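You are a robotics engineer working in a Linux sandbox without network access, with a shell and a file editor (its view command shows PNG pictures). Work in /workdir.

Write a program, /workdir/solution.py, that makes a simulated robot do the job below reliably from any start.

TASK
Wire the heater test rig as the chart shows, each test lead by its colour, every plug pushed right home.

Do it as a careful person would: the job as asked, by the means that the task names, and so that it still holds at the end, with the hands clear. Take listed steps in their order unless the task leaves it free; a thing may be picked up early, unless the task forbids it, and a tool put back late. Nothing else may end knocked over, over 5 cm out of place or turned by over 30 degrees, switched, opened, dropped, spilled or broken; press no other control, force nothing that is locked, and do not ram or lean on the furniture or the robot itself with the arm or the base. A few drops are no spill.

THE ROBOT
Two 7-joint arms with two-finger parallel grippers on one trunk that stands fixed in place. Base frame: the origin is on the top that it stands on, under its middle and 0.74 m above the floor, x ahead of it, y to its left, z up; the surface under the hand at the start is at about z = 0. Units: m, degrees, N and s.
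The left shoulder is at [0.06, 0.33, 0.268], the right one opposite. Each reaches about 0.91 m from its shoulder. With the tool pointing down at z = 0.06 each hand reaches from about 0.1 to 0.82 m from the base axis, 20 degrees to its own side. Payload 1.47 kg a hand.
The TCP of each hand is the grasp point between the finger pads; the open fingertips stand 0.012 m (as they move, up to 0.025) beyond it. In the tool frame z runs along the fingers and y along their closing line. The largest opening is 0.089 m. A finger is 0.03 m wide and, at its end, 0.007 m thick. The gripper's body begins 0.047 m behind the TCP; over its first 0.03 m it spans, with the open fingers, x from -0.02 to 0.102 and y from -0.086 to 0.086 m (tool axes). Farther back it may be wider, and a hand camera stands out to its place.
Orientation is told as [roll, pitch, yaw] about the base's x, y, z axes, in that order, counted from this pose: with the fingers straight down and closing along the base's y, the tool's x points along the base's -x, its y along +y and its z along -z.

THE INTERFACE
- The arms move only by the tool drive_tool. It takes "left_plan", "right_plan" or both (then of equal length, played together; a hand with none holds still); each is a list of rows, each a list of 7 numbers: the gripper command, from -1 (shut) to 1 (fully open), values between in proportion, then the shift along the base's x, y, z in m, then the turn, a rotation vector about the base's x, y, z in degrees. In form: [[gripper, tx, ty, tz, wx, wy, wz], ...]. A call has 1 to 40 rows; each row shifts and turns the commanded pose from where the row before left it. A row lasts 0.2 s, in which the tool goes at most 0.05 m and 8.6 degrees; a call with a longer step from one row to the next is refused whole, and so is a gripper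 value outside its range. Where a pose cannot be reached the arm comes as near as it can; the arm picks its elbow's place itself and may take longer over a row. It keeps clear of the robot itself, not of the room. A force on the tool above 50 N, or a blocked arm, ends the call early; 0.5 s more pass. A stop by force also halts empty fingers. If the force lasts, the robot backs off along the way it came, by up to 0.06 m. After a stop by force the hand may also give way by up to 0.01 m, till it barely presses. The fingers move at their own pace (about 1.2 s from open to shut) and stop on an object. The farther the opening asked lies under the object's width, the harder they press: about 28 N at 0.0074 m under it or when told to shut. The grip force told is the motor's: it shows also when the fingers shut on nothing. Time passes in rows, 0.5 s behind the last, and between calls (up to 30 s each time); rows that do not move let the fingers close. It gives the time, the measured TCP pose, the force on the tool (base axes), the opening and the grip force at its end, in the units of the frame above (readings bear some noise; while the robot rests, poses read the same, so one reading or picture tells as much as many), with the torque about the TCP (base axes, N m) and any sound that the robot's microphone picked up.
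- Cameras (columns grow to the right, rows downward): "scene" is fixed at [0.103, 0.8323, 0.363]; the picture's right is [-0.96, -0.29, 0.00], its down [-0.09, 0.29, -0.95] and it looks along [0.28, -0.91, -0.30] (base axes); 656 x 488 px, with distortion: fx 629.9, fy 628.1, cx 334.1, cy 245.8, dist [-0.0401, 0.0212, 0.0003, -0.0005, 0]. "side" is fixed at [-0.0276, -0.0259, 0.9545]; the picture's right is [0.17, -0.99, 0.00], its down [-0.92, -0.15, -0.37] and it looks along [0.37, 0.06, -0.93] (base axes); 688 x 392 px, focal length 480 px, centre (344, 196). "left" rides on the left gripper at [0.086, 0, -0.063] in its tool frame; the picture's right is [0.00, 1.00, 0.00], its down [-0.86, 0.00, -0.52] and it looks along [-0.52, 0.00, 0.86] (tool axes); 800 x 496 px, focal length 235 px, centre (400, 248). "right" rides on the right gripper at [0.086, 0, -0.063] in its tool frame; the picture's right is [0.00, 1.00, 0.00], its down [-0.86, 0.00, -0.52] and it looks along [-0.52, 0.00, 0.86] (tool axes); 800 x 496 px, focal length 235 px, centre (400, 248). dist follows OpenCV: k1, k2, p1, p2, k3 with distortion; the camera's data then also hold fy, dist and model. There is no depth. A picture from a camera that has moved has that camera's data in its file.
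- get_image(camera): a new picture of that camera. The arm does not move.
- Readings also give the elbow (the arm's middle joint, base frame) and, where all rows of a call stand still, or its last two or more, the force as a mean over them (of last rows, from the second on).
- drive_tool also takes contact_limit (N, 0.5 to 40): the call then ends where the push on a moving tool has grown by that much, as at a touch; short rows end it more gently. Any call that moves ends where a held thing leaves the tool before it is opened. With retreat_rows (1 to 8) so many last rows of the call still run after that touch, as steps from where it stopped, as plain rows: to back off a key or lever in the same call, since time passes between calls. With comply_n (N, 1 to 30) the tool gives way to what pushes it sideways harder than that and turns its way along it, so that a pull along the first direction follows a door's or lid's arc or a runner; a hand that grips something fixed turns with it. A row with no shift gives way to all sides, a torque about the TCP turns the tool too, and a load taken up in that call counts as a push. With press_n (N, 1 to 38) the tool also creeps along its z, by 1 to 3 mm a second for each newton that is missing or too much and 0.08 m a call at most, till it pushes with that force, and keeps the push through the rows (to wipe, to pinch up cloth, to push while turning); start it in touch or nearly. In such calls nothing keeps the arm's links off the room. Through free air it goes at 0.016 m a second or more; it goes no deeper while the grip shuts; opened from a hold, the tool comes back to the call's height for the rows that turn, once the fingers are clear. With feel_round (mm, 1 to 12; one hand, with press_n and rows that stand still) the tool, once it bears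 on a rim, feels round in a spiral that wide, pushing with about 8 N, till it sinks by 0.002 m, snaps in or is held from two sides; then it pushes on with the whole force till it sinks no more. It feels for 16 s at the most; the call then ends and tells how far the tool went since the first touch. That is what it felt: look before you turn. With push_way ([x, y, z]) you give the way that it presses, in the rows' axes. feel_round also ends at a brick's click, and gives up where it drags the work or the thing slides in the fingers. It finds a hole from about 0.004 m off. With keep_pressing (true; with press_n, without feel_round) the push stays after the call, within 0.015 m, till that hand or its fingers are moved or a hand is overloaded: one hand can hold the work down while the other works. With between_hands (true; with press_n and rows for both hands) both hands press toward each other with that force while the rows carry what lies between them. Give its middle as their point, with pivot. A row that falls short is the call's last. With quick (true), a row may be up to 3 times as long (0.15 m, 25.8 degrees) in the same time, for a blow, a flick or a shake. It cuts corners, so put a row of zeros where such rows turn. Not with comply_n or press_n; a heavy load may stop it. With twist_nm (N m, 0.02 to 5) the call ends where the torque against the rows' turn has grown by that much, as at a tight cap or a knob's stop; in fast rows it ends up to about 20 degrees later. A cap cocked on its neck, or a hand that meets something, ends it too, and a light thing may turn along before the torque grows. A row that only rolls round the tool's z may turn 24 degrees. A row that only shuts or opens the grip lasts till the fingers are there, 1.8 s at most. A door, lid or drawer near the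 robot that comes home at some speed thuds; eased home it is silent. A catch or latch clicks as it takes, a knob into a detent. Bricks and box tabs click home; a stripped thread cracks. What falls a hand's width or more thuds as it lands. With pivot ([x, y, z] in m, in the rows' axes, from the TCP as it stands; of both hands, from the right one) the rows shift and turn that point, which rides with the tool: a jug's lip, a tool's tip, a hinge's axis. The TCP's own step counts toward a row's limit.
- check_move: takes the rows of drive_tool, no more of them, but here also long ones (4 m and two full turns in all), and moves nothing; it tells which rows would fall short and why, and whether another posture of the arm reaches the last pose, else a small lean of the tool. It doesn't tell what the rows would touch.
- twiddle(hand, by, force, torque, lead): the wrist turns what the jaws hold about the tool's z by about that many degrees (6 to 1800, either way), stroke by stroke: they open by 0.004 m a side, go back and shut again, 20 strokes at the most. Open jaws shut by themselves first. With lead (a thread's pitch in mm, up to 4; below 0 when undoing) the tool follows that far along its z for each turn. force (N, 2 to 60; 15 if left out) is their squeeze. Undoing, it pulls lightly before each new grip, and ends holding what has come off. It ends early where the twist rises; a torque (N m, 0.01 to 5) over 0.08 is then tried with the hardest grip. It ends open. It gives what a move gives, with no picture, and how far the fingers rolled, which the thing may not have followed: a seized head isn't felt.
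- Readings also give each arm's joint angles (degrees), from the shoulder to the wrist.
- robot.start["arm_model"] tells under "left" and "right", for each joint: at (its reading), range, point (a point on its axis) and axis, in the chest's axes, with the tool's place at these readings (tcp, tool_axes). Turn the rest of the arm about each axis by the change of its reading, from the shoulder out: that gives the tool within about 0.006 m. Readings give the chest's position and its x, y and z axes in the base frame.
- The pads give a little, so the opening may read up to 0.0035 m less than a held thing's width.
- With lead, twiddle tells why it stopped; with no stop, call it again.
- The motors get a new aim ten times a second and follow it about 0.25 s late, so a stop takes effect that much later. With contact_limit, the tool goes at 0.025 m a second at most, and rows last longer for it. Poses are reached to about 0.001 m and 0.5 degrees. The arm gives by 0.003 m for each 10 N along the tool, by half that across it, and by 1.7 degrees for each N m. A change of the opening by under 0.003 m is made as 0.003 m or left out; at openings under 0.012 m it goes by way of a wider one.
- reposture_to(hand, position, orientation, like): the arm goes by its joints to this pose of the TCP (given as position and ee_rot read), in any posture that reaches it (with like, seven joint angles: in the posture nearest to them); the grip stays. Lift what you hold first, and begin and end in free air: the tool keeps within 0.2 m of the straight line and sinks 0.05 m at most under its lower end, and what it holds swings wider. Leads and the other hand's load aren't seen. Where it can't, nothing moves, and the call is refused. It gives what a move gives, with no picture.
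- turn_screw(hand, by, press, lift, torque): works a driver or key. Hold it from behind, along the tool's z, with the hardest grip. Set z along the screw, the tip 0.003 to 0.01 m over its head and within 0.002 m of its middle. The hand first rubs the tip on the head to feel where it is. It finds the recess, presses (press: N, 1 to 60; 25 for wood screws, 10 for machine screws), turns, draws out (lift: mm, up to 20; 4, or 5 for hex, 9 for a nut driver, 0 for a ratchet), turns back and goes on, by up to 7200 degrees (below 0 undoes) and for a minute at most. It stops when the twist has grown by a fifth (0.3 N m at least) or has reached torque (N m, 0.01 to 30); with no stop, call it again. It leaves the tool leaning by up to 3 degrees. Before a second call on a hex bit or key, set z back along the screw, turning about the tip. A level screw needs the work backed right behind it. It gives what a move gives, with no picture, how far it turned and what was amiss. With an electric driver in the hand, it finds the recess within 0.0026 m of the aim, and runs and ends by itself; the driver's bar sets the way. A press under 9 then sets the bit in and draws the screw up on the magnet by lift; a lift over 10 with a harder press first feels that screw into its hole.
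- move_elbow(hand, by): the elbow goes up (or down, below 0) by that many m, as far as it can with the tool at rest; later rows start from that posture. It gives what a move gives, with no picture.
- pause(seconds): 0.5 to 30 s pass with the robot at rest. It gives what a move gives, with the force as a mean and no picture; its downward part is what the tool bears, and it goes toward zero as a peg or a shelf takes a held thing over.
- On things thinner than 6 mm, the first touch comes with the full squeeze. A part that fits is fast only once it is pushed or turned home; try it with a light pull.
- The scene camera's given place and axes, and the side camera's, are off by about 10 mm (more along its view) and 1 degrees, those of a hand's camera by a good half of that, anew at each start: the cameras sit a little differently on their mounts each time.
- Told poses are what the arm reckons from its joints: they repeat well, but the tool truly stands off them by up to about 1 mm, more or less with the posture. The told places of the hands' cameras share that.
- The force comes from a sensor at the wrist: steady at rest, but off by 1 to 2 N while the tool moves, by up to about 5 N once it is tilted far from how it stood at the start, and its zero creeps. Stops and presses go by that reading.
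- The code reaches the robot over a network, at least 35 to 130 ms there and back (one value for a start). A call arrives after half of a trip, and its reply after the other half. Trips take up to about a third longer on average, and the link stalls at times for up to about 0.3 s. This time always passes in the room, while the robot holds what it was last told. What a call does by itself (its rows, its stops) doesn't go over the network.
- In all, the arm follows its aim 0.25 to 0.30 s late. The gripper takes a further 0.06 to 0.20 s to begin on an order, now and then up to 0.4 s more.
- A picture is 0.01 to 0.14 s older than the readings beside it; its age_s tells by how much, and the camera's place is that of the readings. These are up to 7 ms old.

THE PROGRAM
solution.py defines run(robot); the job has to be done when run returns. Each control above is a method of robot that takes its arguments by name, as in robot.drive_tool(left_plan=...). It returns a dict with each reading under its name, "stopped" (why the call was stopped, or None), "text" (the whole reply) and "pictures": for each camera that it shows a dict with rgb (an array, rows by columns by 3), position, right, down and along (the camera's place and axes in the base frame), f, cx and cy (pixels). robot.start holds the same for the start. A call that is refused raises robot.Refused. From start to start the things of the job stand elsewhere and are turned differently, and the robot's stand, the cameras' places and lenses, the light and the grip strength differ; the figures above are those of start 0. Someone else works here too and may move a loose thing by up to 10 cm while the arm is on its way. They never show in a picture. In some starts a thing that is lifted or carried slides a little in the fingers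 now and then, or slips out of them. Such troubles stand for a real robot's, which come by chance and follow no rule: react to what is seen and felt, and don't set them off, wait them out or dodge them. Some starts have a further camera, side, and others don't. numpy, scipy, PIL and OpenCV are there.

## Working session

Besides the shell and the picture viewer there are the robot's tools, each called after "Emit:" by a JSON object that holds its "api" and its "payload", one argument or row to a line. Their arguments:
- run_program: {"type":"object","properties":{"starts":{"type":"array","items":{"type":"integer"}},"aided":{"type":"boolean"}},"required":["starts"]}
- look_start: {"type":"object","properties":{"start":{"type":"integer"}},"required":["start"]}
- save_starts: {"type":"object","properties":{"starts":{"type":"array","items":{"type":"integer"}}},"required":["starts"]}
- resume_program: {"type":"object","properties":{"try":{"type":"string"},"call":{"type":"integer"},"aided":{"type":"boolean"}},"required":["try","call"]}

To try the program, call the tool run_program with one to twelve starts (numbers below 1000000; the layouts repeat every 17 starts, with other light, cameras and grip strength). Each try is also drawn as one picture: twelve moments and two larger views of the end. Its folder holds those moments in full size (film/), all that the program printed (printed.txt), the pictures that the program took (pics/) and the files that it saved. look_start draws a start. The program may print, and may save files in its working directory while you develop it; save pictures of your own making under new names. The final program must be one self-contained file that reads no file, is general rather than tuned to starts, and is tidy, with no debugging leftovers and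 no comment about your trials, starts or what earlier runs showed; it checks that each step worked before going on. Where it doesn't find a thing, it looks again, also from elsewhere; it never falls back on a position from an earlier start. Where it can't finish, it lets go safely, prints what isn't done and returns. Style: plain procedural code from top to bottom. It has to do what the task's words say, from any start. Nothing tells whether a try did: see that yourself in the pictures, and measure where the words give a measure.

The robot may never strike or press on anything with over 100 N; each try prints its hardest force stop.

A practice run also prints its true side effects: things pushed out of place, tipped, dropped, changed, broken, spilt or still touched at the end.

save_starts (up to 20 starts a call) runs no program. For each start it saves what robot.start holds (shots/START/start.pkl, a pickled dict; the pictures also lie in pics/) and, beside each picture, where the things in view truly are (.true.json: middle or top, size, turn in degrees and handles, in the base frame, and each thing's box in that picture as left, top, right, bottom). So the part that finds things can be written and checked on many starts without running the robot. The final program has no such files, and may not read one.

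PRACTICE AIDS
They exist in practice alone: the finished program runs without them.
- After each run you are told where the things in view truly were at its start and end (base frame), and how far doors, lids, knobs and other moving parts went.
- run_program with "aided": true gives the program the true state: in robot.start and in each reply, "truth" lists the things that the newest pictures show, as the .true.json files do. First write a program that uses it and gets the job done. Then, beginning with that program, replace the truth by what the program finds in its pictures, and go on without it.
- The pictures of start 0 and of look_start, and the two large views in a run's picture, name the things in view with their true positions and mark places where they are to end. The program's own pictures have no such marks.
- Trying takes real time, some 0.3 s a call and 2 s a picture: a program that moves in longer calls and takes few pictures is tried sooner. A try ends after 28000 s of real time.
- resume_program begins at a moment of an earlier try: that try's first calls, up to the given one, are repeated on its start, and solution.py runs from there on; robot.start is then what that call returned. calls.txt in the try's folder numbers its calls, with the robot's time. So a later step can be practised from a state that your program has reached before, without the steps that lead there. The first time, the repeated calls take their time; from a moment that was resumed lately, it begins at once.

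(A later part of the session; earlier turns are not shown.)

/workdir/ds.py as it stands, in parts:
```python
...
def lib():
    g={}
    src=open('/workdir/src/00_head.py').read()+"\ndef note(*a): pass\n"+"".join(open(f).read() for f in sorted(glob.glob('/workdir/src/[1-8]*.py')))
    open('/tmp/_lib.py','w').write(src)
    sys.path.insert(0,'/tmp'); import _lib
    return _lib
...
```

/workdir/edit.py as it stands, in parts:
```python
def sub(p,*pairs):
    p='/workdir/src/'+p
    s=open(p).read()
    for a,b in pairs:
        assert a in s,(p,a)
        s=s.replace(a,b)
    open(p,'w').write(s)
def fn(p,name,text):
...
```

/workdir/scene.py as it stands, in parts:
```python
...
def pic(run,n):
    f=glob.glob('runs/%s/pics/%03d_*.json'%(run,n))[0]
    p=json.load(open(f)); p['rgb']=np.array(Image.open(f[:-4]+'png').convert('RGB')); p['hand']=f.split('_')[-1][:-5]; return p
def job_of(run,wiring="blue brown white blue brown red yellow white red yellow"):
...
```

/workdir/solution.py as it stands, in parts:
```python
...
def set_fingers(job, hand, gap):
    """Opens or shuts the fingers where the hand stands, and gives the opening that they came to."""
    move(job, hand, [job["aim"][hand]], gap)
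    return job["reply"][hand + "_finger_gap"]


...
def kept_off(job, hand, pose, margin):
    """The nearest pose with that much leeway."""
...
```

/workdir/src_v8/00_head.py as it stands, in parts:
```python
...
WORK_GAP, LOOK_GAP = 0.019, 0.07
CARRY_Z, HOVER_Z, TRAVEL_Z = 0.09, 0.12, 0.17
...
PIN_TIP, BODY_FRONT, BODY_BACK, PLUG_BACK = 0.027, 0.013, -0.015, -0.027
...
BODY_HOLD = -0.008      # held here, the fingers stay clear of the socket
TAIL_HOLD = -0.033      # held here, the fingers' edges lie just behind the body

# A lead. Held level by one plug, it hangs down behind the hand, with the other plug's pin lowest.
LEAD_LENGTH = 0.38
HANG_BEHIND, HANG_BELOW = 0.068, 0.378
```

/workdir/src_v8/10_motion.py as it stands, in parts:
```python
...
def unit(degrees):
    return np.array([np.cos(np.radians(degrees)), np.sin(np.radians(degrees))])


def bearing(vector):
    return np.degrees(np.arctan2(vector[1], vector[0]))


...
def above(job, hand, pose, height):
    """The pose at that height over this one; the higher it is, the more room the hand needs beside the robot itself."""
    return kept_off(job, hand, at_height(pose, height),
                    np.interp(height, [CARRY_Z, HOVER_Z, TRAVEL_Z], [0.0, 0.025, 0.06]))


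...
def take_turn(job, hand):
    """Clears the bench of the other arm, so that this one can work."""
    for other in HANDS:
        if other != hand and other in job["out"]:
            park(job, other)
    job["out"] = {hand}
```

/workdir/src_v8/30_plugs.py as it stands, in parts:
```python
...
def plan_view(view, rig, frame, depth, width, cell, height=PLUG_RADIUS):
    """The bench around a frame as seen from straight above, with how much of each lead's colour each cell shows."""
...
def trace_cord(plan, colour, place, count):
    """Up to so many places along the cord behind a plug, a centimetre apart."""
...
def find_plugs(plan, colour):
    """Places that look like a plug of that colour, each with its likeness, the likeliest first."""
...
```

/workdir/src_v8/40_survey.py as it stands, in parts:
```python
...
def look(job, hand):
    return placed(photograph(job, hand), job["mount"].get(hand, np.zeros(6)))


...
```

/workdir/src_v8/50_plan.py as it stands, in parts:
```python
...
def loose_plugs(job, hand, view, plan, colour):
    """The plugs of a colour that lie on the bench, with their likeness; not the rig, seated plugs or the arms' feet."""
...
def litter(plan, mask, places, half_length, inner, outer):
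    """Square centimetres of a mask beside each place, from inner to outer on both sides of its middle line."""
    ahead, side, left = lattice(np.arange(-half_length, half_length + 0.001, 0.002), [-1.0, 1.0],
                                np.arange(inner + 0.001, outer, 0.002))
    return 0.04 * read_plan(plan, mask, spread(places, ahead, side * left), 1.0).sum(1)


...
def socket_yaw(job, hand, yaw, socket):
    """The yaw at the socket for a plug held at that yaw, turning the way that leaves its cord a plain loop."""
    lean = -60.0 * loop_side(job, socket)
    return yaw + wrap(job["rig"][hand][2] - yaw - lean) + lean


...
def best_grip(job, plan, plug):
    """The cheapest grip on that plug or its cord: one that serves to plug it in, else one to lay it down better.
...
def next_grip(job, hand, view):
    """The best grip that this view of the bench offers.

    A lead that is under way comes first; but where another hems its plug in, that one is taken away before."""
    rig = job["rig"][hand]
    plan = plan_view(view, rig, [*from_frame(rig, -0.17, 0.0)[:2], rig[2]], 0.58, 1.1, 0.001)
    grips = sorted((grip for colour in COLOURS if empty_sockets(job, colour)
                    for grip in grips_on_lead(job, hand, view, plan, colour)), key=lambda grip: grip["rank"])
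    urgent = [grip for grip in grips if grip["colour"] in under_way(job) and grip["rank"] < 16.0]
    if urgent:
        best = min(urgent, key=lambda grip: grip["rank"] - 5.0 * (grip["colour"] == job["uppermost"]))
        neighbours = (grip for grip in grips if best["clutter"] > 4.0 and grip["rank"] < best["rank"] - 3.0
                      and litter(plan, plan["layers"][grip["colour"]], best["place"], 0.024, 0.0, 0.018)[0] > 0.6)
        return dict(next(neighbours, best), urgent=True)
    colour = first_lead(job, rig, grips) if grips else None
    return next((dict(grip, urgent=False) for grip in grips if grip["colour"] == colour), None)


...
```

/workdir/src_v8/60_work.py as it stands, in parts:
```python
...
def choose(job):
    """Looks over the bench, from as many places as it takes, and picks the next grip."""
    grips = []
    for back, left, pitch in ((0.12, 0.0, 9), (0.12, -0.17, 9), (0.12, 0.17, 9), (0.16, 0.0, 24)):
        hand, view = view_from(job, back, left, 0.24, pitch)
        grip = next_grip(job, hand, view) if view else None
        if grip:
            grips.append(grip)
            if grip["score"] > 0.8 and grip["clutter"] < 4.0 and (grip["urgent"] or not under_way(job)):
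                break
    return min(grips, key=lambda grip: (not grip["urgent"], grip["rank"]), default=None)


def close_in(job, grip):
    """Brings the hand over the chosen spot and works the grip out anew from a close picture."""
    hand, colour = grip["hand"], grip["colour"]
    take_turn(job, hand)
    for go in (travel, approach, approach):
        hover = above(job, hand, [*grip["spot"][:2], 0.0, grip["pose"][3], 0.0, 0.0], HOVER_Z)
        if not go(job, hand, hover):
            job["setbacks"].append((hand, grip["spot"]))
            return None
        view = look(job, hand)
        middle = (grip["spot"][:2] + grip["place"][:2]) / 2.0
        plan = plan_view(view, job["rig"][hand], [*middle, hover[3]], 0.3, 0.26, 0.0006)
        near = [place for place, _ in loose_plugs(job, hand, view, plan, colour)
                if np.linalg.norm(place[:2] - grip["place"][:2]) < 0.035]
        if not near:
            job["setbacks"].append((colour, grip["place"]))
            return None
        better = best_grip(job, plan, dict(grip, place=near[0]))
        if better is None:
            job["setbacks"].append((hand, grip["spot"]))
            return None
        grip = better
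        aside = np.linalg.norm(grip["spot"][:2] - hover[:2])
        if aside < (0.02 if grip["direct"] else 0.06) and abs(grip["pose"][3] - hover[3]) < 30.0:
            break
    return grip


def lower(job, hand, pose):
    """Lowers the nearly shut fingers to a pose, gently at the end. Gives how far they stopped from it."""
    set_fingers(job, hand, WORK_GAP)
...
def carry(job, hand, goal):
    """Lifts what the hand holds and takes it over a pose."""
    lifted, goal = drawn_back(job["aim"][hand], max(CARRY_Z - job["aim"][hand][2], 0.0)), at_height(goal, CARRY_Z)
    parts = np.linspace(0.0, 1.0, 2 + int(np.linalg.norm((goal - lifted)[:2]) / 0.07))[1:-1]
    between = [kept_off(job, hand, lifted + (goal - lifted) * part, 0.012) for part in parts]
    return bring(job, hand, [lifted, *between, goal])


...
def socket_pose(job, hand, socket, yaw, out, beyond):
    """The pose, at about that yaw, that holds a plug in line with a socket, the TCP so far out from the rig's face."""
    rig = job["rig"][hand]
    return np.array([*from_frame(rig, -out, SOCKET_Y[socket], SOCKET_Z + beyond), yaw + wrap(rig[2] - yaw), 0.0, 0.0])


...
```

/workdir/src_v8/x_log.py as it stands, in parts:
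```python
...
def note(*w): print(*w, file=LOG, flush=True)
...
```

Emit:
{"api": "run_program", "payload": {
  "starts": [6815,6832,6849,6810,6827,6801,6802,6805,6807,6811,6812,6800]
}}

```text
start 6815: the program ran to its end; ended at 1333 s after 610 calls; force stops 0; side effects: none; picture: runs/041_start6815/film.png
truly, at the start (base frame, m): white test lead middle [0.472, -0.319, 0.003]; white banana plug middle [0.383, -0.153, 0.006], turned 51.0 degrees; white banana plug middle [0.561, -0.486, 0.006], turned 150.0 degrees; brown test lead middle [0.359, -0.225, 0.003]; brown banana plug middle [0.271, -0.057, 0.006], turned 178.0 degrees; brown banana plug middle [0.448, -0.392, 0.006], turned 48.0 degrees; blue test lead middle [0.425, -0.399, 0.003]; blue banana plug middle [0.325, -0.239, 0.006], turned 71.0 degrees; blue banana plug middle [0.528, -0.557, 0.006], turned 159.0 degrees; yellow test lead middle [0.316, -0.254, 0.003]; yellow banana plug middle [0.223, -0.09, 0.006], turned -178.0 degrees; yellow banana plug middle [0.412, -0.418, 0.006], turned 64.0 degrees; red test lead middle [0.379, -0.467, 0.003]; red banana plug middle [0.276, -0.309, 0.006], turned 56.0 degrees; red banana plug middle [0.482, -0.626, 0.006], turned -179.0 degrees; knurled nut middle [0.14, 0.097, 0.091], turned -59.0 degrees
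truly, at the end (base frame, m): white test lead middle [0.396, -0.305, 0.014]; white banana plug middle [0.411, -0.166, 0.032], turned 18.0 degrees; white banana plug middle [0.526, -0.356, 0.032], turned 129.0 degrees; brown test lead middle [0.333, -0.225, 0.015]; brown banana plug middle [0.386, -0.125, 0.032], turned 110.0 degrees; brown banana plug middle [0.458, -0.243, 0.032], turned -57.0 degrees; blue test lead middle [0.322, -0.206, 0.022]; blue banana plug middle [0.433, -0.202, 0.032], turned -59.0 degrees; blue banana plug middle [0.365, -0.089, 0.032], turned -66.0 degrees; yellow test lead middle [0.452, -0.427, 0.015]; yellow banana plug middle [0.572, -0.433, 0.032], turned 72.0 degrees; yellow banana plug middle [0.504, -0.32, 0.032], turned -170.0 degrees; red test lead middle [0.43, -0.387, 0.015]; red banana plug middle [0.551, -0.398, 0.032], turned 123.0 degrees; red banana plug middle [0.479, -0.279, 0.032], turned -150.0 degrees

start 6832: the program ran to its end; ended at 1231 s after 597 calls; force stops 0; side effects: none; picture: runs/041_start6832/film.png
truly, at the start (base frame, m): white test lead middle [0.472, -0.319, 0.003]; white banana plug middle [0.383, -0.153, 0.006], turned 51.0 degrees; white banana plug middle [0.561, -0.486, 0.006], turned 150.0 degrees; brown test lead middle [0.359, -0.225, 0.003]; brown banana plug middle [0.271, -0.057, 0.006], turned 178.0 degrees; brown banana plug middle [0.448, -0.392, 0.006], turned 48.0 degrees; blue test lead middle [0.425, -0.399, 0.003]; blue banana plug middle [0.325, -0.239, 0.006], turned 71.0 degrees; blue banana plug middle [0.528, -0.557, 0.006], turned 159.0 degrees; yellow test lead middle [0.316, -0.254, 0.003]; yellow banana plug middle [0.223, -0.09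, 0.006], turned -178.0 degrees; yellow banana plug middle [0.412, -0.418, 0.006], turned 64.0 degrees; red test lead middle [0.379, -0.467, 0.003]; red banana plug middle [0.276, -0.309, 0.006], turned 56.0 degrees; red banana plug middle [0.482, -0.626, 0.006], turned -179.0 degrees; scrap tray middle [0.285, 0.054, 0.013], turned -59.0 degrees
truly, at the end (base frame, m): white test lead middle [0.396, -0.306, 0.014]; white banana plug middle [0.411, -0.166, 0.032], turned 46.0 degrees; white banana plug middle [0.526, -0.356, 0.032], turned 124.0 degrees; brown test lead middle [0.332, -0.224, 0.016]; brown banana plug middle [0.386, -0.125, 0.032], turned 108.0 degrees; brown banana plug middle [0.458, -0.243, 0.032], turned -61.0 degrees; blue test lead middle [0.318, -0.204, 0.016]; blue banana plug middle [0.433, -0.202, 0.032], turned -53.0 degrees; blue banana plug middle [0.365, -0.089, 0.032], turned 149.0 degrees; yellow test lead middle [0.451, -0.424, 0.014]; yellow banana plug middle [0.572, -0.433, 0.032], turned -19.0 degrees; yellow banana plug middle [0.504, -0.32, 0.032], turned 167.0 degrees; red test lead middle [0.43, -0.387, 0.015]; red banana plug middle [0.551, -0.397, 0.032], turned 113.0 degrees; red banana plug middle [0.479, -0.279, 0.032], turned 135.0 degrees

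start 6849: the program ran to its end; ended at 1196 s after 567 calls; force stops 0; side effects: none; picture: runs/041_start6849/film.png
truly, at the start (base frame, m): white test lead middle [0.472, -0.319, 0.003]; white banana plug middle [0.383, -0.153, 0.006], turned 51.0 degrees; white banana plug middle [0.561, -0.486, 0.006], turned 150.0 degrees; brown test lead middle [0.359, -0.225, 0.003]; brown banana plug middle [0.271, -0.057, 0.006], turned 178.0 degrees; brown banana plug middle [0.448, -0.392, 0.006], turned 48.0 degrees; blue test lead middle [0.425, -0.399, 0.003]; blue banana plug middle [0.325, -0.239, 0.006], turned 71.0 degrees; blue banana plug middle [0.528, -0.557, 0.006], turned 159.0 degrees; yellow test lead middle [0.316, -0.254, 0.003]; yellow banana plug middle [0.223, -0.09, 0.006], turned -178.0 degrees; yellow banana plug middle [0.412, -0.418, 0.006], turned 64.0 degrees; red test lead middle [0.379, -0.467, 0.003]; red banana plug middle [0.276, -0.309, 0.006], turned 56.0 degrees; red banana plug middle [0.482, -0.626, 0.006], turned -179.0 degrees; scrap tray middle [0.285, 0.054, 0.013], turned -59.0 degrees
truly, at the end (base frame, m): white test lead middle [0.396, -0.306, 0.014]; white banana plug middle [0.411, -0.166, 0.032], turned 19.0 degrees; white banana plug middle [0.526, -0.356, 0.032], turned 126.0 degrees; brown test lead middle [0.332, -0.223, 0.014]; brown banana plug middle [0.386, -0.125, 0.032], turned 114.0 degrees; brown banana plug middle [0.458, -0.243, 0.032], turned 131.0 degrees; blue test lead middle [0.314, -0.199, 0.02]; blue banana plug middle [0.433, -0.202, 0.032], turned -59.0 degrees; blue banana plug middle [0.365, -0.089, 0.032], turned -109.0 degrees; yellow test lead middle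 [0.45, -0.423, 0.015]; yellow banana plug middle [0.572, -0.433, 0.032], turned 118.0 degrees; yellow banana plug middle [0.504, -0.32, 0.032], turned -171.0 degrees; red test lead middle [0.428, -0.386, 0.015]; red banana plug middle [0.55, -0.397, 0.032], turned 119.0 degrees; red banana plug middle [0.479, -0.279, 0.032], turned -169.0 degrees

start 6810: the program ran to its end; ended at 1137 s after 554 calls; force stops 0; side effects: none; picture: runs/041_start6810/film.png
truly, at the start (base frame, m): white test lead middle [0.334, -0.008, 0.003]; white banana plug middle [0.384, 0.174, 0.006], turned 17.0 degrees; white banana plug middle [0.284, -0.191, 0.006], turned 72.0 degrees; brown test lead middle [0.282, -0.049, 0.003]; brown banana plug middle [0.355, 0.125, 0.006], turned 81.0 degrees; brown banana plug middle [0.228, -0.229, 0.006], turned 13.0 degrees; blue test lead middle [0.295, 0.063, 0.003]; blue banana plug middle [0.351, 0.244, 0.006], turned 40.0 degrees; blue banana plug middle [0.238, -0.117, 0.006], turned 108.0 degrees; yellow test lead middle [0.214, -0.029, 0.003]; yellow banana plug middle [0.267, 0.152, 0.006], turned 141.0 degrees; yellow banana plug middle [0.162, -0.211, 0.006], turned 9.0 degrees; red test lead middle [0.231, 0.094, 0.003]; red banana plug middle [0.297, 0.271, 0.006], turned 3.0 degrees; red banana plug middle [0.164, -0.082, 0.006], turned 128.0 degrees; knurled nut middle [0.401, 0.5, 0.091], turned -104.0 degrees
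truly, at the end (base frame, m): white test lead middle [0.294, 0.036, 0.014]; white banana plug middle [0.348, -0.092, 0.032], turned 51.0 degrees; white banana plug middle [0.403, 0.123, 0.032], turned 79.0 degrees; brown test lead middle [0.301, 0.127, 0.016]; brown banana plug middle [0.381, 0.036, 0.032], turned 5.0 degrees; brown banana plug middle [0.415, 0.169, 0.032], turned 108.0 degrees; blue test lead middle [0.313, 0.174, 0.016]; blue banana plug middle [0.425, 0.21, 0.032], turned 40.0 degrees; blue banana plug middle [0.393, 0.082, 0.032], turned 82.0 degrees; yellow test lead middle [0.247, -0.091, 0.015]; yellow banana plug middle [0.359, -0.051, 0.032], turned -106.0 degrees; yellow banana plug middle [0.326, -0.179, 0.032], turned -120.0 degrees; red test lead middle [0.259, -0.049, 0.015]; red banana plug middle [0.336, -0.139, 0.032], turned -29.0 degrees; red banana plug middle [0.37, -0.005, 0.032], turned -149.0 degrees

start 6827: the program ran to its end; ended at 1092 s after 521 calls; force stops 0; side effects: none; picture: runs/041_start6827/film.png
truly, at the start (base frame, m): white test lead middle [0.334, -0.008, 0.003]; white banana plug middle [0.384, 0.174, 0.006], turned 17.0 degrees; white banana plug middle [0.284, -0.191, 0.006], turned 72.0 degrees; brown test lead middle [0.282, -0.049, 0.003]; brown banana plug middle [0.355, 0.125, 0.006], turned 81.0 degrees; brown banana plug middle [0.228, -0.229, 0.006], turned 13.0 degrees; blue test lead middle [0.295, 0.063, 0.003]; blue banana plug middle [0.351, 0.244, 0.006], turned 40.0 degrees; blue banana plug middle [0.238, -0.117, 0.006], turned 108.0 degrees; yellow test lead middle [0.214, -0.029, 0.003]; yellow banana plug middle [0.267, 0.152, 0.006], turned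 141.0 degrees; yellow banana plug middle [0.162, -0.211, 0.006], turned 9.0 degrees; red test lead middle [0.231, 0.094, 0.003]; red banana plug middle [0.297, 0.271, 0.006], turned 3.0 degrees; red banana plug middle [0.164, -0.082, 0.006], turned 128.0 degrees; scrap tray middle [0.472, 0.368, 0.013], turned -104.0 degrees
truly, at the end (base frame, m): white test lead middle [0.295, 0.038, 0.014]; white banana plug middle [0.348, -0.092, 0.032], turned 55.0 degrees; white banana plug middle [0.403, 0.123, 0.032], turned 79.0 degrees; brown test lead middle [0.301, 0.127, 0.016]; brown banana plug middle [0.381, 0.036, 0.032], turned -21.0 degrees; brown banana plug middle [0.415, 0.169, 0.032], turned -171.0 degrees; blue test lead middle [0.313, 0.175, 0.015]; blue banana plug middle [0.425, 0.21, 0.032], turned 75.0 degrees; blue banana plug middle [0.393, 0.082, 0.032], turned -135.0 degrees; yellow test lead middle [0.245, -0.091, 0.016]; yellow banana plug middle [0.326, -0.179, 0.032], turned 54.0 degrees; yellow banana plug middle [0.359, -0.051, 0.032], turned 174.0 degrees; red test lead middle [0.257, -0.047, 0.015]; red banana plug middle [0.371, -0.005, 0.032], turned -30.0 degrees; red banana plug middle [0.336, -0.139, 0.032], turned -179.0 degrees

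start 6801: the program ran to its end; ended at 1119 s after 531 calls; force stops 0; side effects: none; picture: runs/041_start6801/film.png
truly, at the start (base frame, m): white test lead middle [0.326, -0.192, 0.003]; white banana plug middle [0.351, -0.005, 0.006], turned 15.0 degrees; white banana plug middle [0.3, -0.379, 0.006], turned 114.0 degrees; brown test lead middle [0.309, -0.086, 0.003]; brown banana plug middle [0.344, 0.099, 0.006], turned 139.0 degrees; brown banana plug middle [0.275, -0.272, 0.006], turned 9.0 degrees; blue test lead middle [0.245, -0.234, 0.003]; blue banana plug middle [0.281, -0.049, 0.006], turned 30.0 degrees; blue banana plug middle [0.208, -0.42, 0.006], turned 134.0 degrees; yellow test lead middle [0.212, -0.045, 0.003]; yellow banana plug middle [0.201, 0.143, 0.006], turned 149.0 degrees; yellow banana plug middle [0.223, -0.234, 0.006], turned 9.0 degrees; red test lead middle [0.19, -0.046, 0.004]; red banana plug middle [0.247, 0.134, 0.006], turned 164.0 degrees; red banana plug middle [0.152, -0.23, 0.006], turned -5.0 degrees; wiring chart middle [0.594, -0.192, 0.133], turned -98.0 degrees
truly, at the end (base frame, m): white test lead middle [0.294, -0.148, 0.014]; white banana plug middle [0.391, -0.053, 0.032], turned 83.0 degrees; white banana plug middle [0.362, -0.272, 0.032], turned -122.0 degrees; brown test lead middle [0.289, -0.06, 0.016]; brown banana plug middle [0.379, -0.142, 0.032], turned 76.0 degrees; brown banana plug middle [0.398, -0.005, 0.032], turned 87.0 degrees; blue test lead middle [0.297, -0.017, 0.016]; blue banana plug middle [0.386, -0.094, 0.032], turned 55.0 degrees; blue banana plug middle [0.403, 0.037, 0.032], turned -98.0 degrees; yellow test lead middle [0.266, -0.303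, 0.019]; yellow banana plug middle [0.367, -0.231, 0.032], turned 60.0 degrees; yellow banana plug middle [0.35, -0.362, 0.032], turned -150.0 degrees; red test lead middle [0.267, -0.239, 0.014]; red banana plug middle [0.355, -0.32, 0.032], turned 82.0 degrees; red banana plug middle [0.374, -0.183, 0.032], turned 83.0 degrees

start 6802: the program ran to its end; ended at 1025 s after 504 calls; force stops 0; side effects: none; picture: runs/041_start6802/film.png
truly, at the start (base frame, m): white test lead middle [0.369, -0.088, 0.003]; white banana plug middle [0.325, 0.095, 0.006], turned 36.0 degrees; white banana plug middle [0.412, -0.273, 0.006], turned 135.0 degrees; brown test lead middle [0.322, 0.002, 0.003]; brown banana plug middle [0.302, 0.19, 0.006], turned 156.0 degrees; brown banana plug middle [0.344, -0.186, 0.006], turned 26.0 degrees; blue test lead middle [0.283, -0.018, 0.003]; blue banana plug middle [0.256, 0.169, 0.006], turned 56.0 degrees; blue banana plug middle [0.308, -0.206, 0.006], turned 146.0 degrees; yellow test lead middle [0.255, 0.095, 0.003]; yellow banana plug middle [0.231, 0.282, 0.006], turned 165.0 degrees; yellow banana plug middle [0.282, -0.093, 0.006], turned 33.0 degrees; red test lead middle [0.186, -0.091, 0.003]; red banana plug middle [0.184, 0.098, 0.006], turned 24.0 degrees; red banana plug middle [0.186, -0.28, 0.006], turned 149.0 degrees; wiring chart middle [0.612, 0.003, 0.133], turned -82.0 degrees
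truly, at the end (base frame, m): white test lead middle [0.31, -0.002, 0.014]; white banana plug middle [0.378, 0.12, 0.032], turned 16.0 degrees; white banana plug middle [0.41, -0.1, 0.032], turned 104.0 degrees; brown test lead middle [0.283, 0.083, 0.016]; brown banana plug middle [0.391, 0.031, 0.032], turned 47.0 degrees; brown banana plug middle [0.372, 0.168, 0.032], turned -103.0 degrees; blue test lead middle [0.278, 0.13, 0.015]; blue banana plug middle [0.384, 0.078, 0.032], turned 95.0 degrees; blue banana plug middle [0.366, 0.209, 0.032], turned -150.0 degrees; yellow test lead middle [0.319, -0.146, 0.015]; yellow banana plug middle [0.404, -0.058, 0.032], turned 98.0 degrees; yellow banana plug middle [0.422, -0.189, 0.032], turned 119.0 degrees; red test lead middle [0.309, -0.093, 0.016]; red banana plug middle [0.416, -0.147, 0.032], turned 90.0 degrees; red banana plug middle [0.397, -0.011, 0.032], turned 170.0 degrees

start 6805: the program ran to its end; ended at 1009 s after 501 calls; force stops 0; side effects: none; picture: runs/041_start6805/film.png
truly, at the start (base frame, m): white test lead middle [0.353, 0.048, 0.003]; white banana plug middle [0.31, 0.232, 0.006], turned 36.0 degrees; white banana plug middle [0.396, -0.136, 0.006], turned 135.0 degrees; brown test lead middle [0.286, 0.03, 0.004]; brown banana plug middle [0.237, 0.211, 0.006], turned 179.0 degrees; brown banana plug middle [0.293, -0.157, 0.006], turned -15.0 degrees; blue test lead middle [0.336, -0.096, 0.003]; blue banana plug middle [0.253, 0.074, 0.006], turned 63.0 degrees; blue banana plug middle [0.417, -0.267, 0.006], turned 146.0 degrees; yellow test lead middle [0.229, -0.118, 0.003]; yellow banana plug middle [0.148, 0.052, 0.006], turned -156.0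 degrees; yellow banana plug middle [0.312, -0.288, 0.006], turned 34.0 degrees; red test lead middle [0.191, 0.042, 0.004]; red banana plug middle [0.161, 0.229, 0.006], turned 24.0 degrees; red banana plug middle [0.215, -0.146, 0.006], turned -84.0 degrees; wiring chart middle [0.602, 0.041, 0.133], turned -76.0 degrees
truly, at the end (base frame, m): white test lead middle [0.308, -0.029, 0.014]; white banana plug middle [0.417, -0.117, 0.032], turned 97.0 degrees; white banana plug middle [0.364, 0.098, 0.032], turned 123.0 degrees; brown test lead middle [0.271, 0.056, 0.018]; brown banana plug middle [0.386, 0.011, 0.032], turned 159.0 degrees; brown banana plug middle [0.353, 0.145, 0.032], turned -101.0 degrees; blue test lead middle [0.261, 0.098, 0.015]; blue banana plug middle [0.342, 0.186, 0.032], turned 71.0 degrees; blue banana plug middle [0.374, 0.058, 0.032], turned -118.0 degrees; yellow test lead middle [0.328, -0.165, 0.014]; yellow banana plug middle [0.407, -0.076, 0.032], turned -17.0 degrees; yellow banana plug middle [0.439, -0.205, 0.032], turned 134.0 degrees; red test lead middle [0.315, -0.121, 0.017]; red banana plug middle [0.395, -0.029, 0.032], turned 93.0 degrees; red banana plug middle [0.429, -0.164, 0.032], turned -157.0 degrees

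start 6807: the program ran to its end; ended at 1036 s after 521 calls; force stops 0; side effects: none; picture: runs/041_start6807/film.png
truly, at the start (base frame, m): white test lead middle [0.365, -0.03, 0.003]; white banana plug middle [0.411, 0.153, 0.006], turned 9.0 degrees; white banana plug middle [0.317, -0.213, 0.006], turned 108.0 degrees; brown test lead middle [0.332, -0.017, 0.003]; brown banana plug middle [0.375, 0.167, 0.006], turned 134.0 degrees; brown banana plug middle [0.287, -0.201, 0.006], turned 12.0 degrees; blue test lead middle [0.284, -0.086, 0.003]; blue banana plug middle [0.3, 0.1, 0.006], turned 133.0 degrees; blue banana plug middle [0.233, -0.268, 0.006], turned 115.0 degrees; yellow test lead middle [0.232, 0.099, 0.003]; yellow banana plug middle [0.259, 0.286, 0.006], turned 150.0 degrees; yellow banana plug middle [0.207, -0.088, 0.006], turned 17.0 degrees; red test lead middle [0.166, -0.029, 0.003]; red banana plug middle [0.223, 0.151, 0.006], turned 6.0 degrees; red banana plug middle [0.109, -0.209, 0.006], turned 131.0 degrees; wiring chart middle [0.611, -0.054, 0.133], turned -102.0 degrees
truly, at the end (base frame, m): white test lead middle [0.313, 0.009, 0.014]; white banana plug middle [0.419, 0.1, 0.032], turned -26.0 degrees; white banana plug middle [0.373, -0.117, 0.032], turned 80.0 degrees; brown test lead middle [0.317, 0.1, 0.015]; brown banana plug middle [0.4, 0.012, 0.032], turned 10.0 degrees; brown banana plug middle [0.429, 0.147, 0.032], turned 95.0 degrees; blue test lead middle [0.329, 0.148, 0.016]; blue banana plug middle [0.41, 0.059, 0.032], turned 84.0 degrees; blue banana plug middle [0.437, 0.188, 0.032], turned 84.0 degrees; yellow test lead middle [0.272, -0.12, 0.015]; yellow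 banana plug middle [0.382, -0.076, 0.032], turned -98.0 degrees; yellow banana plug middle [0.355, -0.205, 0.032], turned -129.0 degrees; red test lead middle [0.281, -0.076, 0.018]; red banana plug middle [0.363, -0.164, 0.032], turned 69.0 degrees; red banana plug middle [0.392, -0.029, 0.032], turned -59.0 degrees

start 6811: the program ran to its end; ended at 1017 s after 499 calls; force stops 0; side effects: none; picture: runs/041_start6811/film.png
truly, at the start (base frame, m): white test lead middle [0.343, 0.036, 0.003]; white banana plug middle [0.346, 0.225, 0.006], turned 22.0 degrees; white banana plug middle [0.339, -0.153, 0.006], turned 121.0 degrees; brown test lead middle [0.299, 0.055, 0.003]; brown banana plug middle [0.299, 0.245, 0.006], turned 140.0 degrees; brown banana plug middle [0.302, -0.134, 0.006], turned 47.0 degrees; blue test lead middle [0.309, 0.156, 0.003]; blue banana plug middle [0.307, 0.345, 0.006], turned 61.0 degrees; blue banana plug middle [0.308, -0.033, 0.006], turned 137.0 degrees; yellow test lead middle [0.254, 0.038, 0.003]; yellow banana plug middle [0.245, 0.226, 0.006], turned 161.0 degrees; yellow banana plug middle [0.265, -0.151, 0.006], turned 28.0 degrees; red test lead middle [0.163, 0.111, 0.003]; red banana plug middle [0.147, 0.299, 0.006], turned 28.0 degrees; red banana plug middle [0.177, -0.078, 0.006], turned 153.0 degrees; wiring chart middle [0.589, 0.038, 0.133], turned -92.0 degrees
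truly, at the end (base frame, m): white test lead middle [0.284, 0.049, 0.014]; white banana plug middle [0.373, 0.157, 0.032], turned 74.0 degrees; white banana plug middle [0.365, -0.065, 0.032], turned -170.0 degrees; brown test lead middle [0.272, 0.14, 0.017]; brown banana plug middle [0.37, 0.067, 0.032], turned 59.0 degrees; brown banana plug middle [0.375, 0.205, 0.032], turned -125.0 degrees; blue test lead middle [0.274, 0.182, 0.016]; blue banana plug middle [0.376, 0.247, 0.032], turned -61.0 degrees; blue banana plug middle [0.372, 0.115, 0.032], turned 111.0 degrees; yellow test lead middle [0.266, -0.085, 0.015]; yellow banana plug middle [0.367, -0.023, 0.032], turned 32.0 degrees; yellow banana plug middle [0.362, -0.155, 0.032], turned -134.0 degrees; red test lead middle [0.266, -0.041, 0.017]; red banana plug middle [0.368, 0.025, 0.032], turned -24.0 degrees; red banana plug middle [0.363, -0.113, 0.032], turned -163.0 degrees

start 6812: the program ran to its end; ended at 1096 s after 517 calls; force stops 0; side effects: none; picture: runs/041_start6812/film.png
truly, at the start (base frame, m): white test lead middle [0.312, -0.1, 0.003]; white banana plug middle [0.322, 0.086, 0.006], turned -82.0 degrees; white banana plug middle [0.274, -0.285, 0.006], turned 123.0 degrees; brown test lead middle [0.288, -0.017, 0.003]; brown banana plug middle [0.324, 0.164, 0.006], turned -11.0 degrees; brown banana plug middle [0.27, -0.205, 0.006], turned -7.0 degrees; blue test lead middle [0.303, -0.019, 0.006]; blue banana plug middle [0.373, 0.157, 0.006], turned 159.0 degrees; blue banana plug middle [0.236, -0.196, 0.006], turned -23.0 degrees; yellow test lead middle [0.222, -0.026, 0.003]; yellow banana plug middle [0.25, 0.161, 0.006], turned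 149.0 degrees; yellow banana plug middle [0.195, -0.213, 0.006], turned 17.0 degrees; red test lead middle [0.174, -0.046, 0.003]; red banana plug middle [0.211, 0.14, 0.006], turned 12.0 degrees; red banana plug middle [0.135, -0.231, 0.006], turned 137.0 degrees; scrap tray middle [0.433, 0.323, 0.013], turned -99.0 degrees
truly, at the end (base frame, m): white test lead middle [0.287, -0.024, 0.018]; white banana plug middle [0.355, -0.146, 0.032], turned 58.0 degrees; white banana plug middle [0.389, 0.073, 0.032], turned 113.0 degrees; brown test lead middle [0.286, 0.069, 0.018]; brown banana plug middle [0.375, -0.016, 0.032], turned 59.0 degrees; brown banana plug middle [0.396, 0.121, 0.032], turned -118.0 degrees; blue test lead middle [0.295, 0.109, 0.014]; blue banana plug middle [0.382, 0.032, 0.032], turned 81.0 degrees; blue banana plug middle [0.402, 0.162, 0.032], turned 81.0 degrees; yellow test lead middle [0.254, -0.156, 0.015]; yellow banana plug middle [0.362, -0.105, 0.032], turned 59.0 degrees; yellow banana plug middle [0.342, -0.235, 0.032], turned -139.0 degrees; red test lead middle [0.26, -0.112, 0.018]; red banana plug middle [0.348, -0.194, 0.032], turned 66.0 degrees; red banana plug middle [0.369, -0.057, 0.032], turned 108.0 degrees

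start 6800: the program ran to its end; ended at 967 s after 477 calls; force stops 0; side effects: none; picture: runs/041_start6800/film.png
truly, at the start (base frame, m): white test lead middle [0.363, 0.032, 0.003]; white banana plug middle [0.396, 0.218, 0.006], turned 13.0 degrees; white banana plug middle [0.329, -0.154, 0.006], turned 112.0 degrees; brown test lead middle [0.318, 0.034, 0.003]; brown banana plug middle [0.344, 0.221, 0.006], turned 145.0 degrees; brown banana plug middle [0.294, -0.154, 0.006], turned 10.0 degrees; blue test lead middle [0.328, -0.048, 0.003]; blue banana plug middle [0.353, 0.139, 0.006], turned 41.0 degrees; blue banana plug middle [0.302, -0.236, 0.006], turned 131.0 degrees; yellow test lead middle [0.287, 0.139, 0.003]; yellow banana plug middle [0.323, 0.325, 0.006], turned 147.0 degrees; yellow banana plug middle [0.253, -0.046, 0.006], turned 15.0 degrees; red test lead middle [0.178, 0.103, 0.003]; red banana plug middle [0.215, 0.288, 0.006], turned 12.0 degrees; red banana plug middle [0.139, -0.082, 0.006], turned 137.0 degrees; wiring chart middle [0.608, -0.023, 0.133], turned -96.0 degrees
truly, at the end (base frame, m): white test lead middle [0.307, 0.026, 0.019]; white banana plug middle [0.378, -0.094, 0.032], turned 36.0 degrees; white banana plug middle [0.407, 0.126, 0.032], turned 82.0 degrees; brown test lead middle [0.305, 0.118, 0.018]; brown banana plug middle [0.395, 0.037, 0.032], turned 50.0 degrees; brown banana plug middle [0.413, 0.174, 0.032], turned 108.0 degrees; blue test lead middle [0.311, 0.162, 0.014]; blue banana plug middle [0.419, 0.215, 0.032], turned 58.0 degrees; blue banana plug middle [0.401, 0.084, 0.032], turned 146.0 degrees; yellow test lead middle [0.277, -0.105, 0.015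]; yellow banana plug middle [0.383, -0.053, 0.032], turned 32.0 degrees; yellow banana plug middle [0.366, -0.183, 0.032], turned -114.0 degrees; red test lead middle [0.282, -0.061, 0.017]; red banana plug middle [0.39, -0.005, 0.032], turned 21.0 degrees; red banana plug middle [0.372, -0.142, 0.032], turned 123.0 degrees
```

```bash
cd /workdir && for r in runs/041_*; do r=${r#runs/}; echo "== ${r#041_start} $(cat runs/$r/printed.txt | head -3) goes $(./lg.sh $r | grep -c .)"; ./lg.sh $r | grep -v -E "^[0-9]+ [a-z]+[0-9] [LR]d c[0-9.]+ (>d-[0-9]+ (r-?[0-9]+ )?(m0.[0-9] )?)?(m0.[0-9] )?t [0-9.]+ T (fly [0-9] T )?P 22 (F P 38 )?T OK" | grep . | cut -c1-110; done
```

```text
== 6800  goes 10
259 whi7 Ld c0.3 r8 t 12 T fly 2 T P 22 T OK
== 6801  goes 11
194 blu0 Ld c0.5 t 11.5 T REF P 22 T OK
386 whi2 Ld c0.9 m1.1 t 19.5 F
417 whi2 Ld c1.2 >d-4 m1.1 t 11.5 T P 22 F P 38 T OK
101 red5 Ld c1.4 >d-20 m1.3 t 11.5 T P 22 T OK 92/-0.5 96/-1.3 96/-0.0 92/-0.5 95/-1.8 95/-0.7 94/-1.9 96/0.6 
== 6802  goes 11
080 whi7 Rd c0.2 r4 t 11.5 T fly 7 T P 22 T OK
706 yel6 Ld c1.4 m1.7 t 12 T lay
== 6805  goes 11
722 yel6 Ld c0.6 >d-4 m0.1 t 12 T lay
== 6807  goes 11
075 whi7 Rd c0.4 r8 t 12 T REF REF fly 7 T P 22 T OK
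420 blu3 Ld c0.6 >d-12 t 11.5 T REF REF REF fly 0 T P 22 T OK
560 blu3 Rd c0.6 >d-4 m0.3 t 11.5 T lay
== 6810  goes 13
084 whi7 Ld c0.4 r8 t 11.9 T fly 2 T P 22 T OK
398 bro4 Rr c7.2 >d-4 m9.4 t 19.2 F
521 red5 Rd c0.8 >d-4 m0.2 t 11.5 T lay
891 yel6 Lr c4.5 >r-77 t 3.5 T lay
== 6811  goes 10
081 whi2 Ld c0.4 r-8 t 12 T fly 2 T P 22 T OK
== 6812  goes 10
438 whi7 Rd c0.4 t 11.5 T REF P 22 T OK
== 6815  goes 16
 REF REF REF REF REF
085 whi7 Rd c0.3 r8 t 11.9 T REF REF fly 7 T P 22 T OK
439 bro4 Rr c3.9 >r-12 m0.1 t 11.5 T lay
474 bro4 Rr c3.9 >r8 t 12.2 T lay
724 blu3 Rr c5.0 >r-57 t 3.6 T lay
764 blu3 Ld c0.9 >d-4 m0.4 t 11.5 T lay
102 yel9 Rr c3.5 >r-8 t 11.5 T lay
== 6827  goes 12
087 whi7 Ld c0.4 r8 t 11.9 T fly 2 T P 22 T OK
207 whi7 Rd c1.4 >d-20 m1.5 t 12.3 T lay
846 yel6 Lr c4.3 >r-77 t 3.5 T lay
== 6832  goes 15
 REF REF REF REF REF
082 whi7 Rd c0.3 r8 t 12.2 T REF REF fly 7 T P 22 T OK
449 bro4 Rr c4.0 >r-12 m0.1 t 11.5 T lay
483 bro4 Rd c1.2 >d-4 m0.2 t 12.2 T !!498.7: the held thing left the to FAILED lay
506 bro4 Rd c3.4 >d-20 m2.1 t 12.2 T P 22 T OK
682 blu3 Rr c5.2 >r-67 t 3.5 T lay
913 yel9 Rr c3.5 >r-8 t 11.5 T lay
== 6849  goes 15
 REF REF REF REF REF
081 whi7 Rd c0.3 r8 t 12 T fly 7 T P 22 T OK
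404 bro4 Rr c4.0 >r-16 m0.1 t 11.6 T lay
438 bro4 Rr c3.7 >r-4 t 12 T lay
472 bro4 Rd c2.4 >d-20 m1.8 t 12.4 T P 22 T OK
658 blu3 Rr c5.2 >r-57 m0.2 t 3.6 T lay
876 yel9 Rr c3.5 >r-8 t 11.6 T lay
```

```bash
cd /workdir && python3 - <<'E'
from edit import *
fn('60_work.py','close_in','''def close_in(job, grip):
    """Brings the hand over the chosen spot and works the grip out anew from a close picture."""
    hand, colour = grip["hand"], grip["colour"]
    take_turn(job, hand)
    for go in (travel, approach, approach):
        hover = above(job, hand, [*grip["spot"][:2], 0.0, grip["pose"][3], 0.0, 0.0], HOVER_Z)
        if not go(job, hand, hover):
            job["setbacks"].append((hand, grip["spot"]))
            return None
        view = look(job, hand)
        middle = (grip["spot"][:2] + grip["place"][:2]) / 2.0
        plan = plan_view(view, job["rig"][hand], [*middle, hover[3]], 0.3, 0.26, 0.0006)
        # From far along its cord a plug may be out of sight; there it is enough that the cord still lies at the spot.
        if grip["along"] < -0.1 and litter(plan, plan["layers"][colour], grip["spot"], 0.015, 0.0, 0.006)[0] > 0.4:
            break
        near = [place for place, _ in loose_plugs(job, hand, view, plan, colour)
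                if np.linalg.norm(place[:2] - grip["place"][:2]) < 0.035]
        if not near:
            job["setbacks"].append((colour, grip["place"]))
            return None
        better = best_grip(job, plan, dict(grip, place=near[0]))
        if better is None or better["clutter"] > HEMMED_IN > grip["clutter"]:
            job["setbacks"].append(("grip" if better else hand, grip["spot"]))
            return None
        grip = better
        aside = np.linalg.norm(grip["spot"][:2] - hover[:2])
        if aside < (0.02 if grip["direct"] else 0.06) and abs(grip["pose"][3] - hover[3]) < 30.0:
            break
    return grip
''')
sub('60_work.py',('grip["clutter"] < 4.0','grip["clutter"] < HEMMED_IN'))
sub('50_plan.py',('best["clutter"] > 4.0','best["clutter"] > HEMMED_IN'))
sub('00_head.py',('HANG_BEHIND, HANG_BELOW = 0.068, 0.378\n','HANG_BEHIND, HANG_BELOW = 0.068, 0.378\nHEMMED_IN = 4.0         # with more clutter about them than this, the fingers would squeeze two leads together\n'))
E
./build.sh; python3 lint.py; cat > t_cord.py <<'E'
from scene import *
import collections
res=collections.defaultdict(list)
for run in ('041_start6810','041_start6815','041_start6802','041_start6812'):
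    job=job_of(run)
    ns=sorted(int(f.split('/')[-1].split('_')[0]) for f in glob.glob('runs/%s/pics/*.json'%run) if '/000_' not in f)[12:]
    for n in ns:
        hand,v=view(job,run,n)
        if not 0.17<v['eye'][2]<0.195: continue
        yaw=S.bearing(np.array(pic(run,n)['right'][:2]))-90; c=v['eye'][:2]+0.086*S.unit(yaw)
        plan=S.plan_view(v,job['rig'][hand],[*c,yaw],0.2,0.16,0.0006)
        for col in S.COLOURS:
            for place,score in S.find_plugs(plan,col):
                if score>0.8 and np.linalg.norm(place[:2]-c)<0.08:
                    cord=S.trace_cord(plan,col,place,3)
                    if len(cord)==3: res[col].append(S.litter(plan,plan['layers'][col],cord[-1],0.015,0,0.006)[0])
for c,v in res.items(): print(c,len(v),np.round([min(v),np.median(v)],2))
E
python3 t_cord.py; python3 pl.py 041_start6810 17 24
```

```text
unused top {'run'}
blank runs 0 lines 1423
white 7 [1.11 1.18]
brown 11 [1.18 1.26]
yellow 17 [1.16 1.34]
red 12 [1.28 1.31]
blue 12 [1.07 1.33]
197L=c162@295 240L=c201@398 247R=c207@410 250R=c210@412 261R=c220@427 265R=c224@433 308R=c264@521
```

```bash
cd /workdir && python3 - <<'E'
from edit import *
sub('60_work.py',('0.006)[0] > 0.4:','0.006)[0] > 0.7:'))
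sub('50_plan.py',('''        neighbours = (grip for grip in grips if best["clutter"] > HEMMED_IN and grip["rank"] < best["rank"] - 3.0
''','''        hemmed_in = best["clutter"] > HEMMED_IN or best["along"] < FAR_HOLD
        neighbours = (grip for grip in grips if hemmed_in and grip["rank"] < best["rank"] - 3.0
'''))
sub('60_work.py',('grip["along"] < -0.1 and litter(plan, plan["layers"][colour], grip["spot"], 0.015, 0.0, 0.006)[0] > 0.7:','grip["along"] < FAR_HOLD and litter(plan, plan["layers"][colour], grip["spot"], 0.015, 0.0, 0.006)[0] > 0.7:'))
sub('00_head.py',("lie just behind the body\n","lie just behind the body\nFAR_HOLD = -0.1         # held by its cord farther back than this, it is only dragged\n"))
E
cat src/x_log.py > src/x_drop.py; cat >> src/x_drop.py <<'E'

# dev-only stress test: lets go of far plugs on the way to the socket
_start_pin, _rng, _dropped = start_pin, np.random.default_rng(), set()
def start_pin(job, grip):
    hand = grip["hand"]
    if not grip["layings"] and len(job["seated"]) >= 3 and grip["socket"] not in _dropped and _rng.random() < 0.8:
        _dropped.add(grip["socket"])
        yaw = socket_yaw(job, hand, job["aim"][hand][3], grip["socket"])
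        far = socket_pose(job, hand, grip["socket"], yaw, PIN_TIP - grip["along"] + 0.013, grip["beyond"])
        part = _rng.uniform(0.3, 1.0)
        carry(job, hand, kept_off(job, hand, job["aim"][hand] + part * (far - job["aim"][hand]), 0.0))
        set_fingers(job, hand, WORK_GAP); set_fingers(job, hand, 0.0); note("DROP %d" % (100 * part))
        return False
    return _start_pin(job, grip)
E
./build.sh; python3 lint.py; awk 'length>120' solution.py; ./build.sh src/x_drop.py
```

```text
unused top {'run'}
blank runs 0 lines 1425
```

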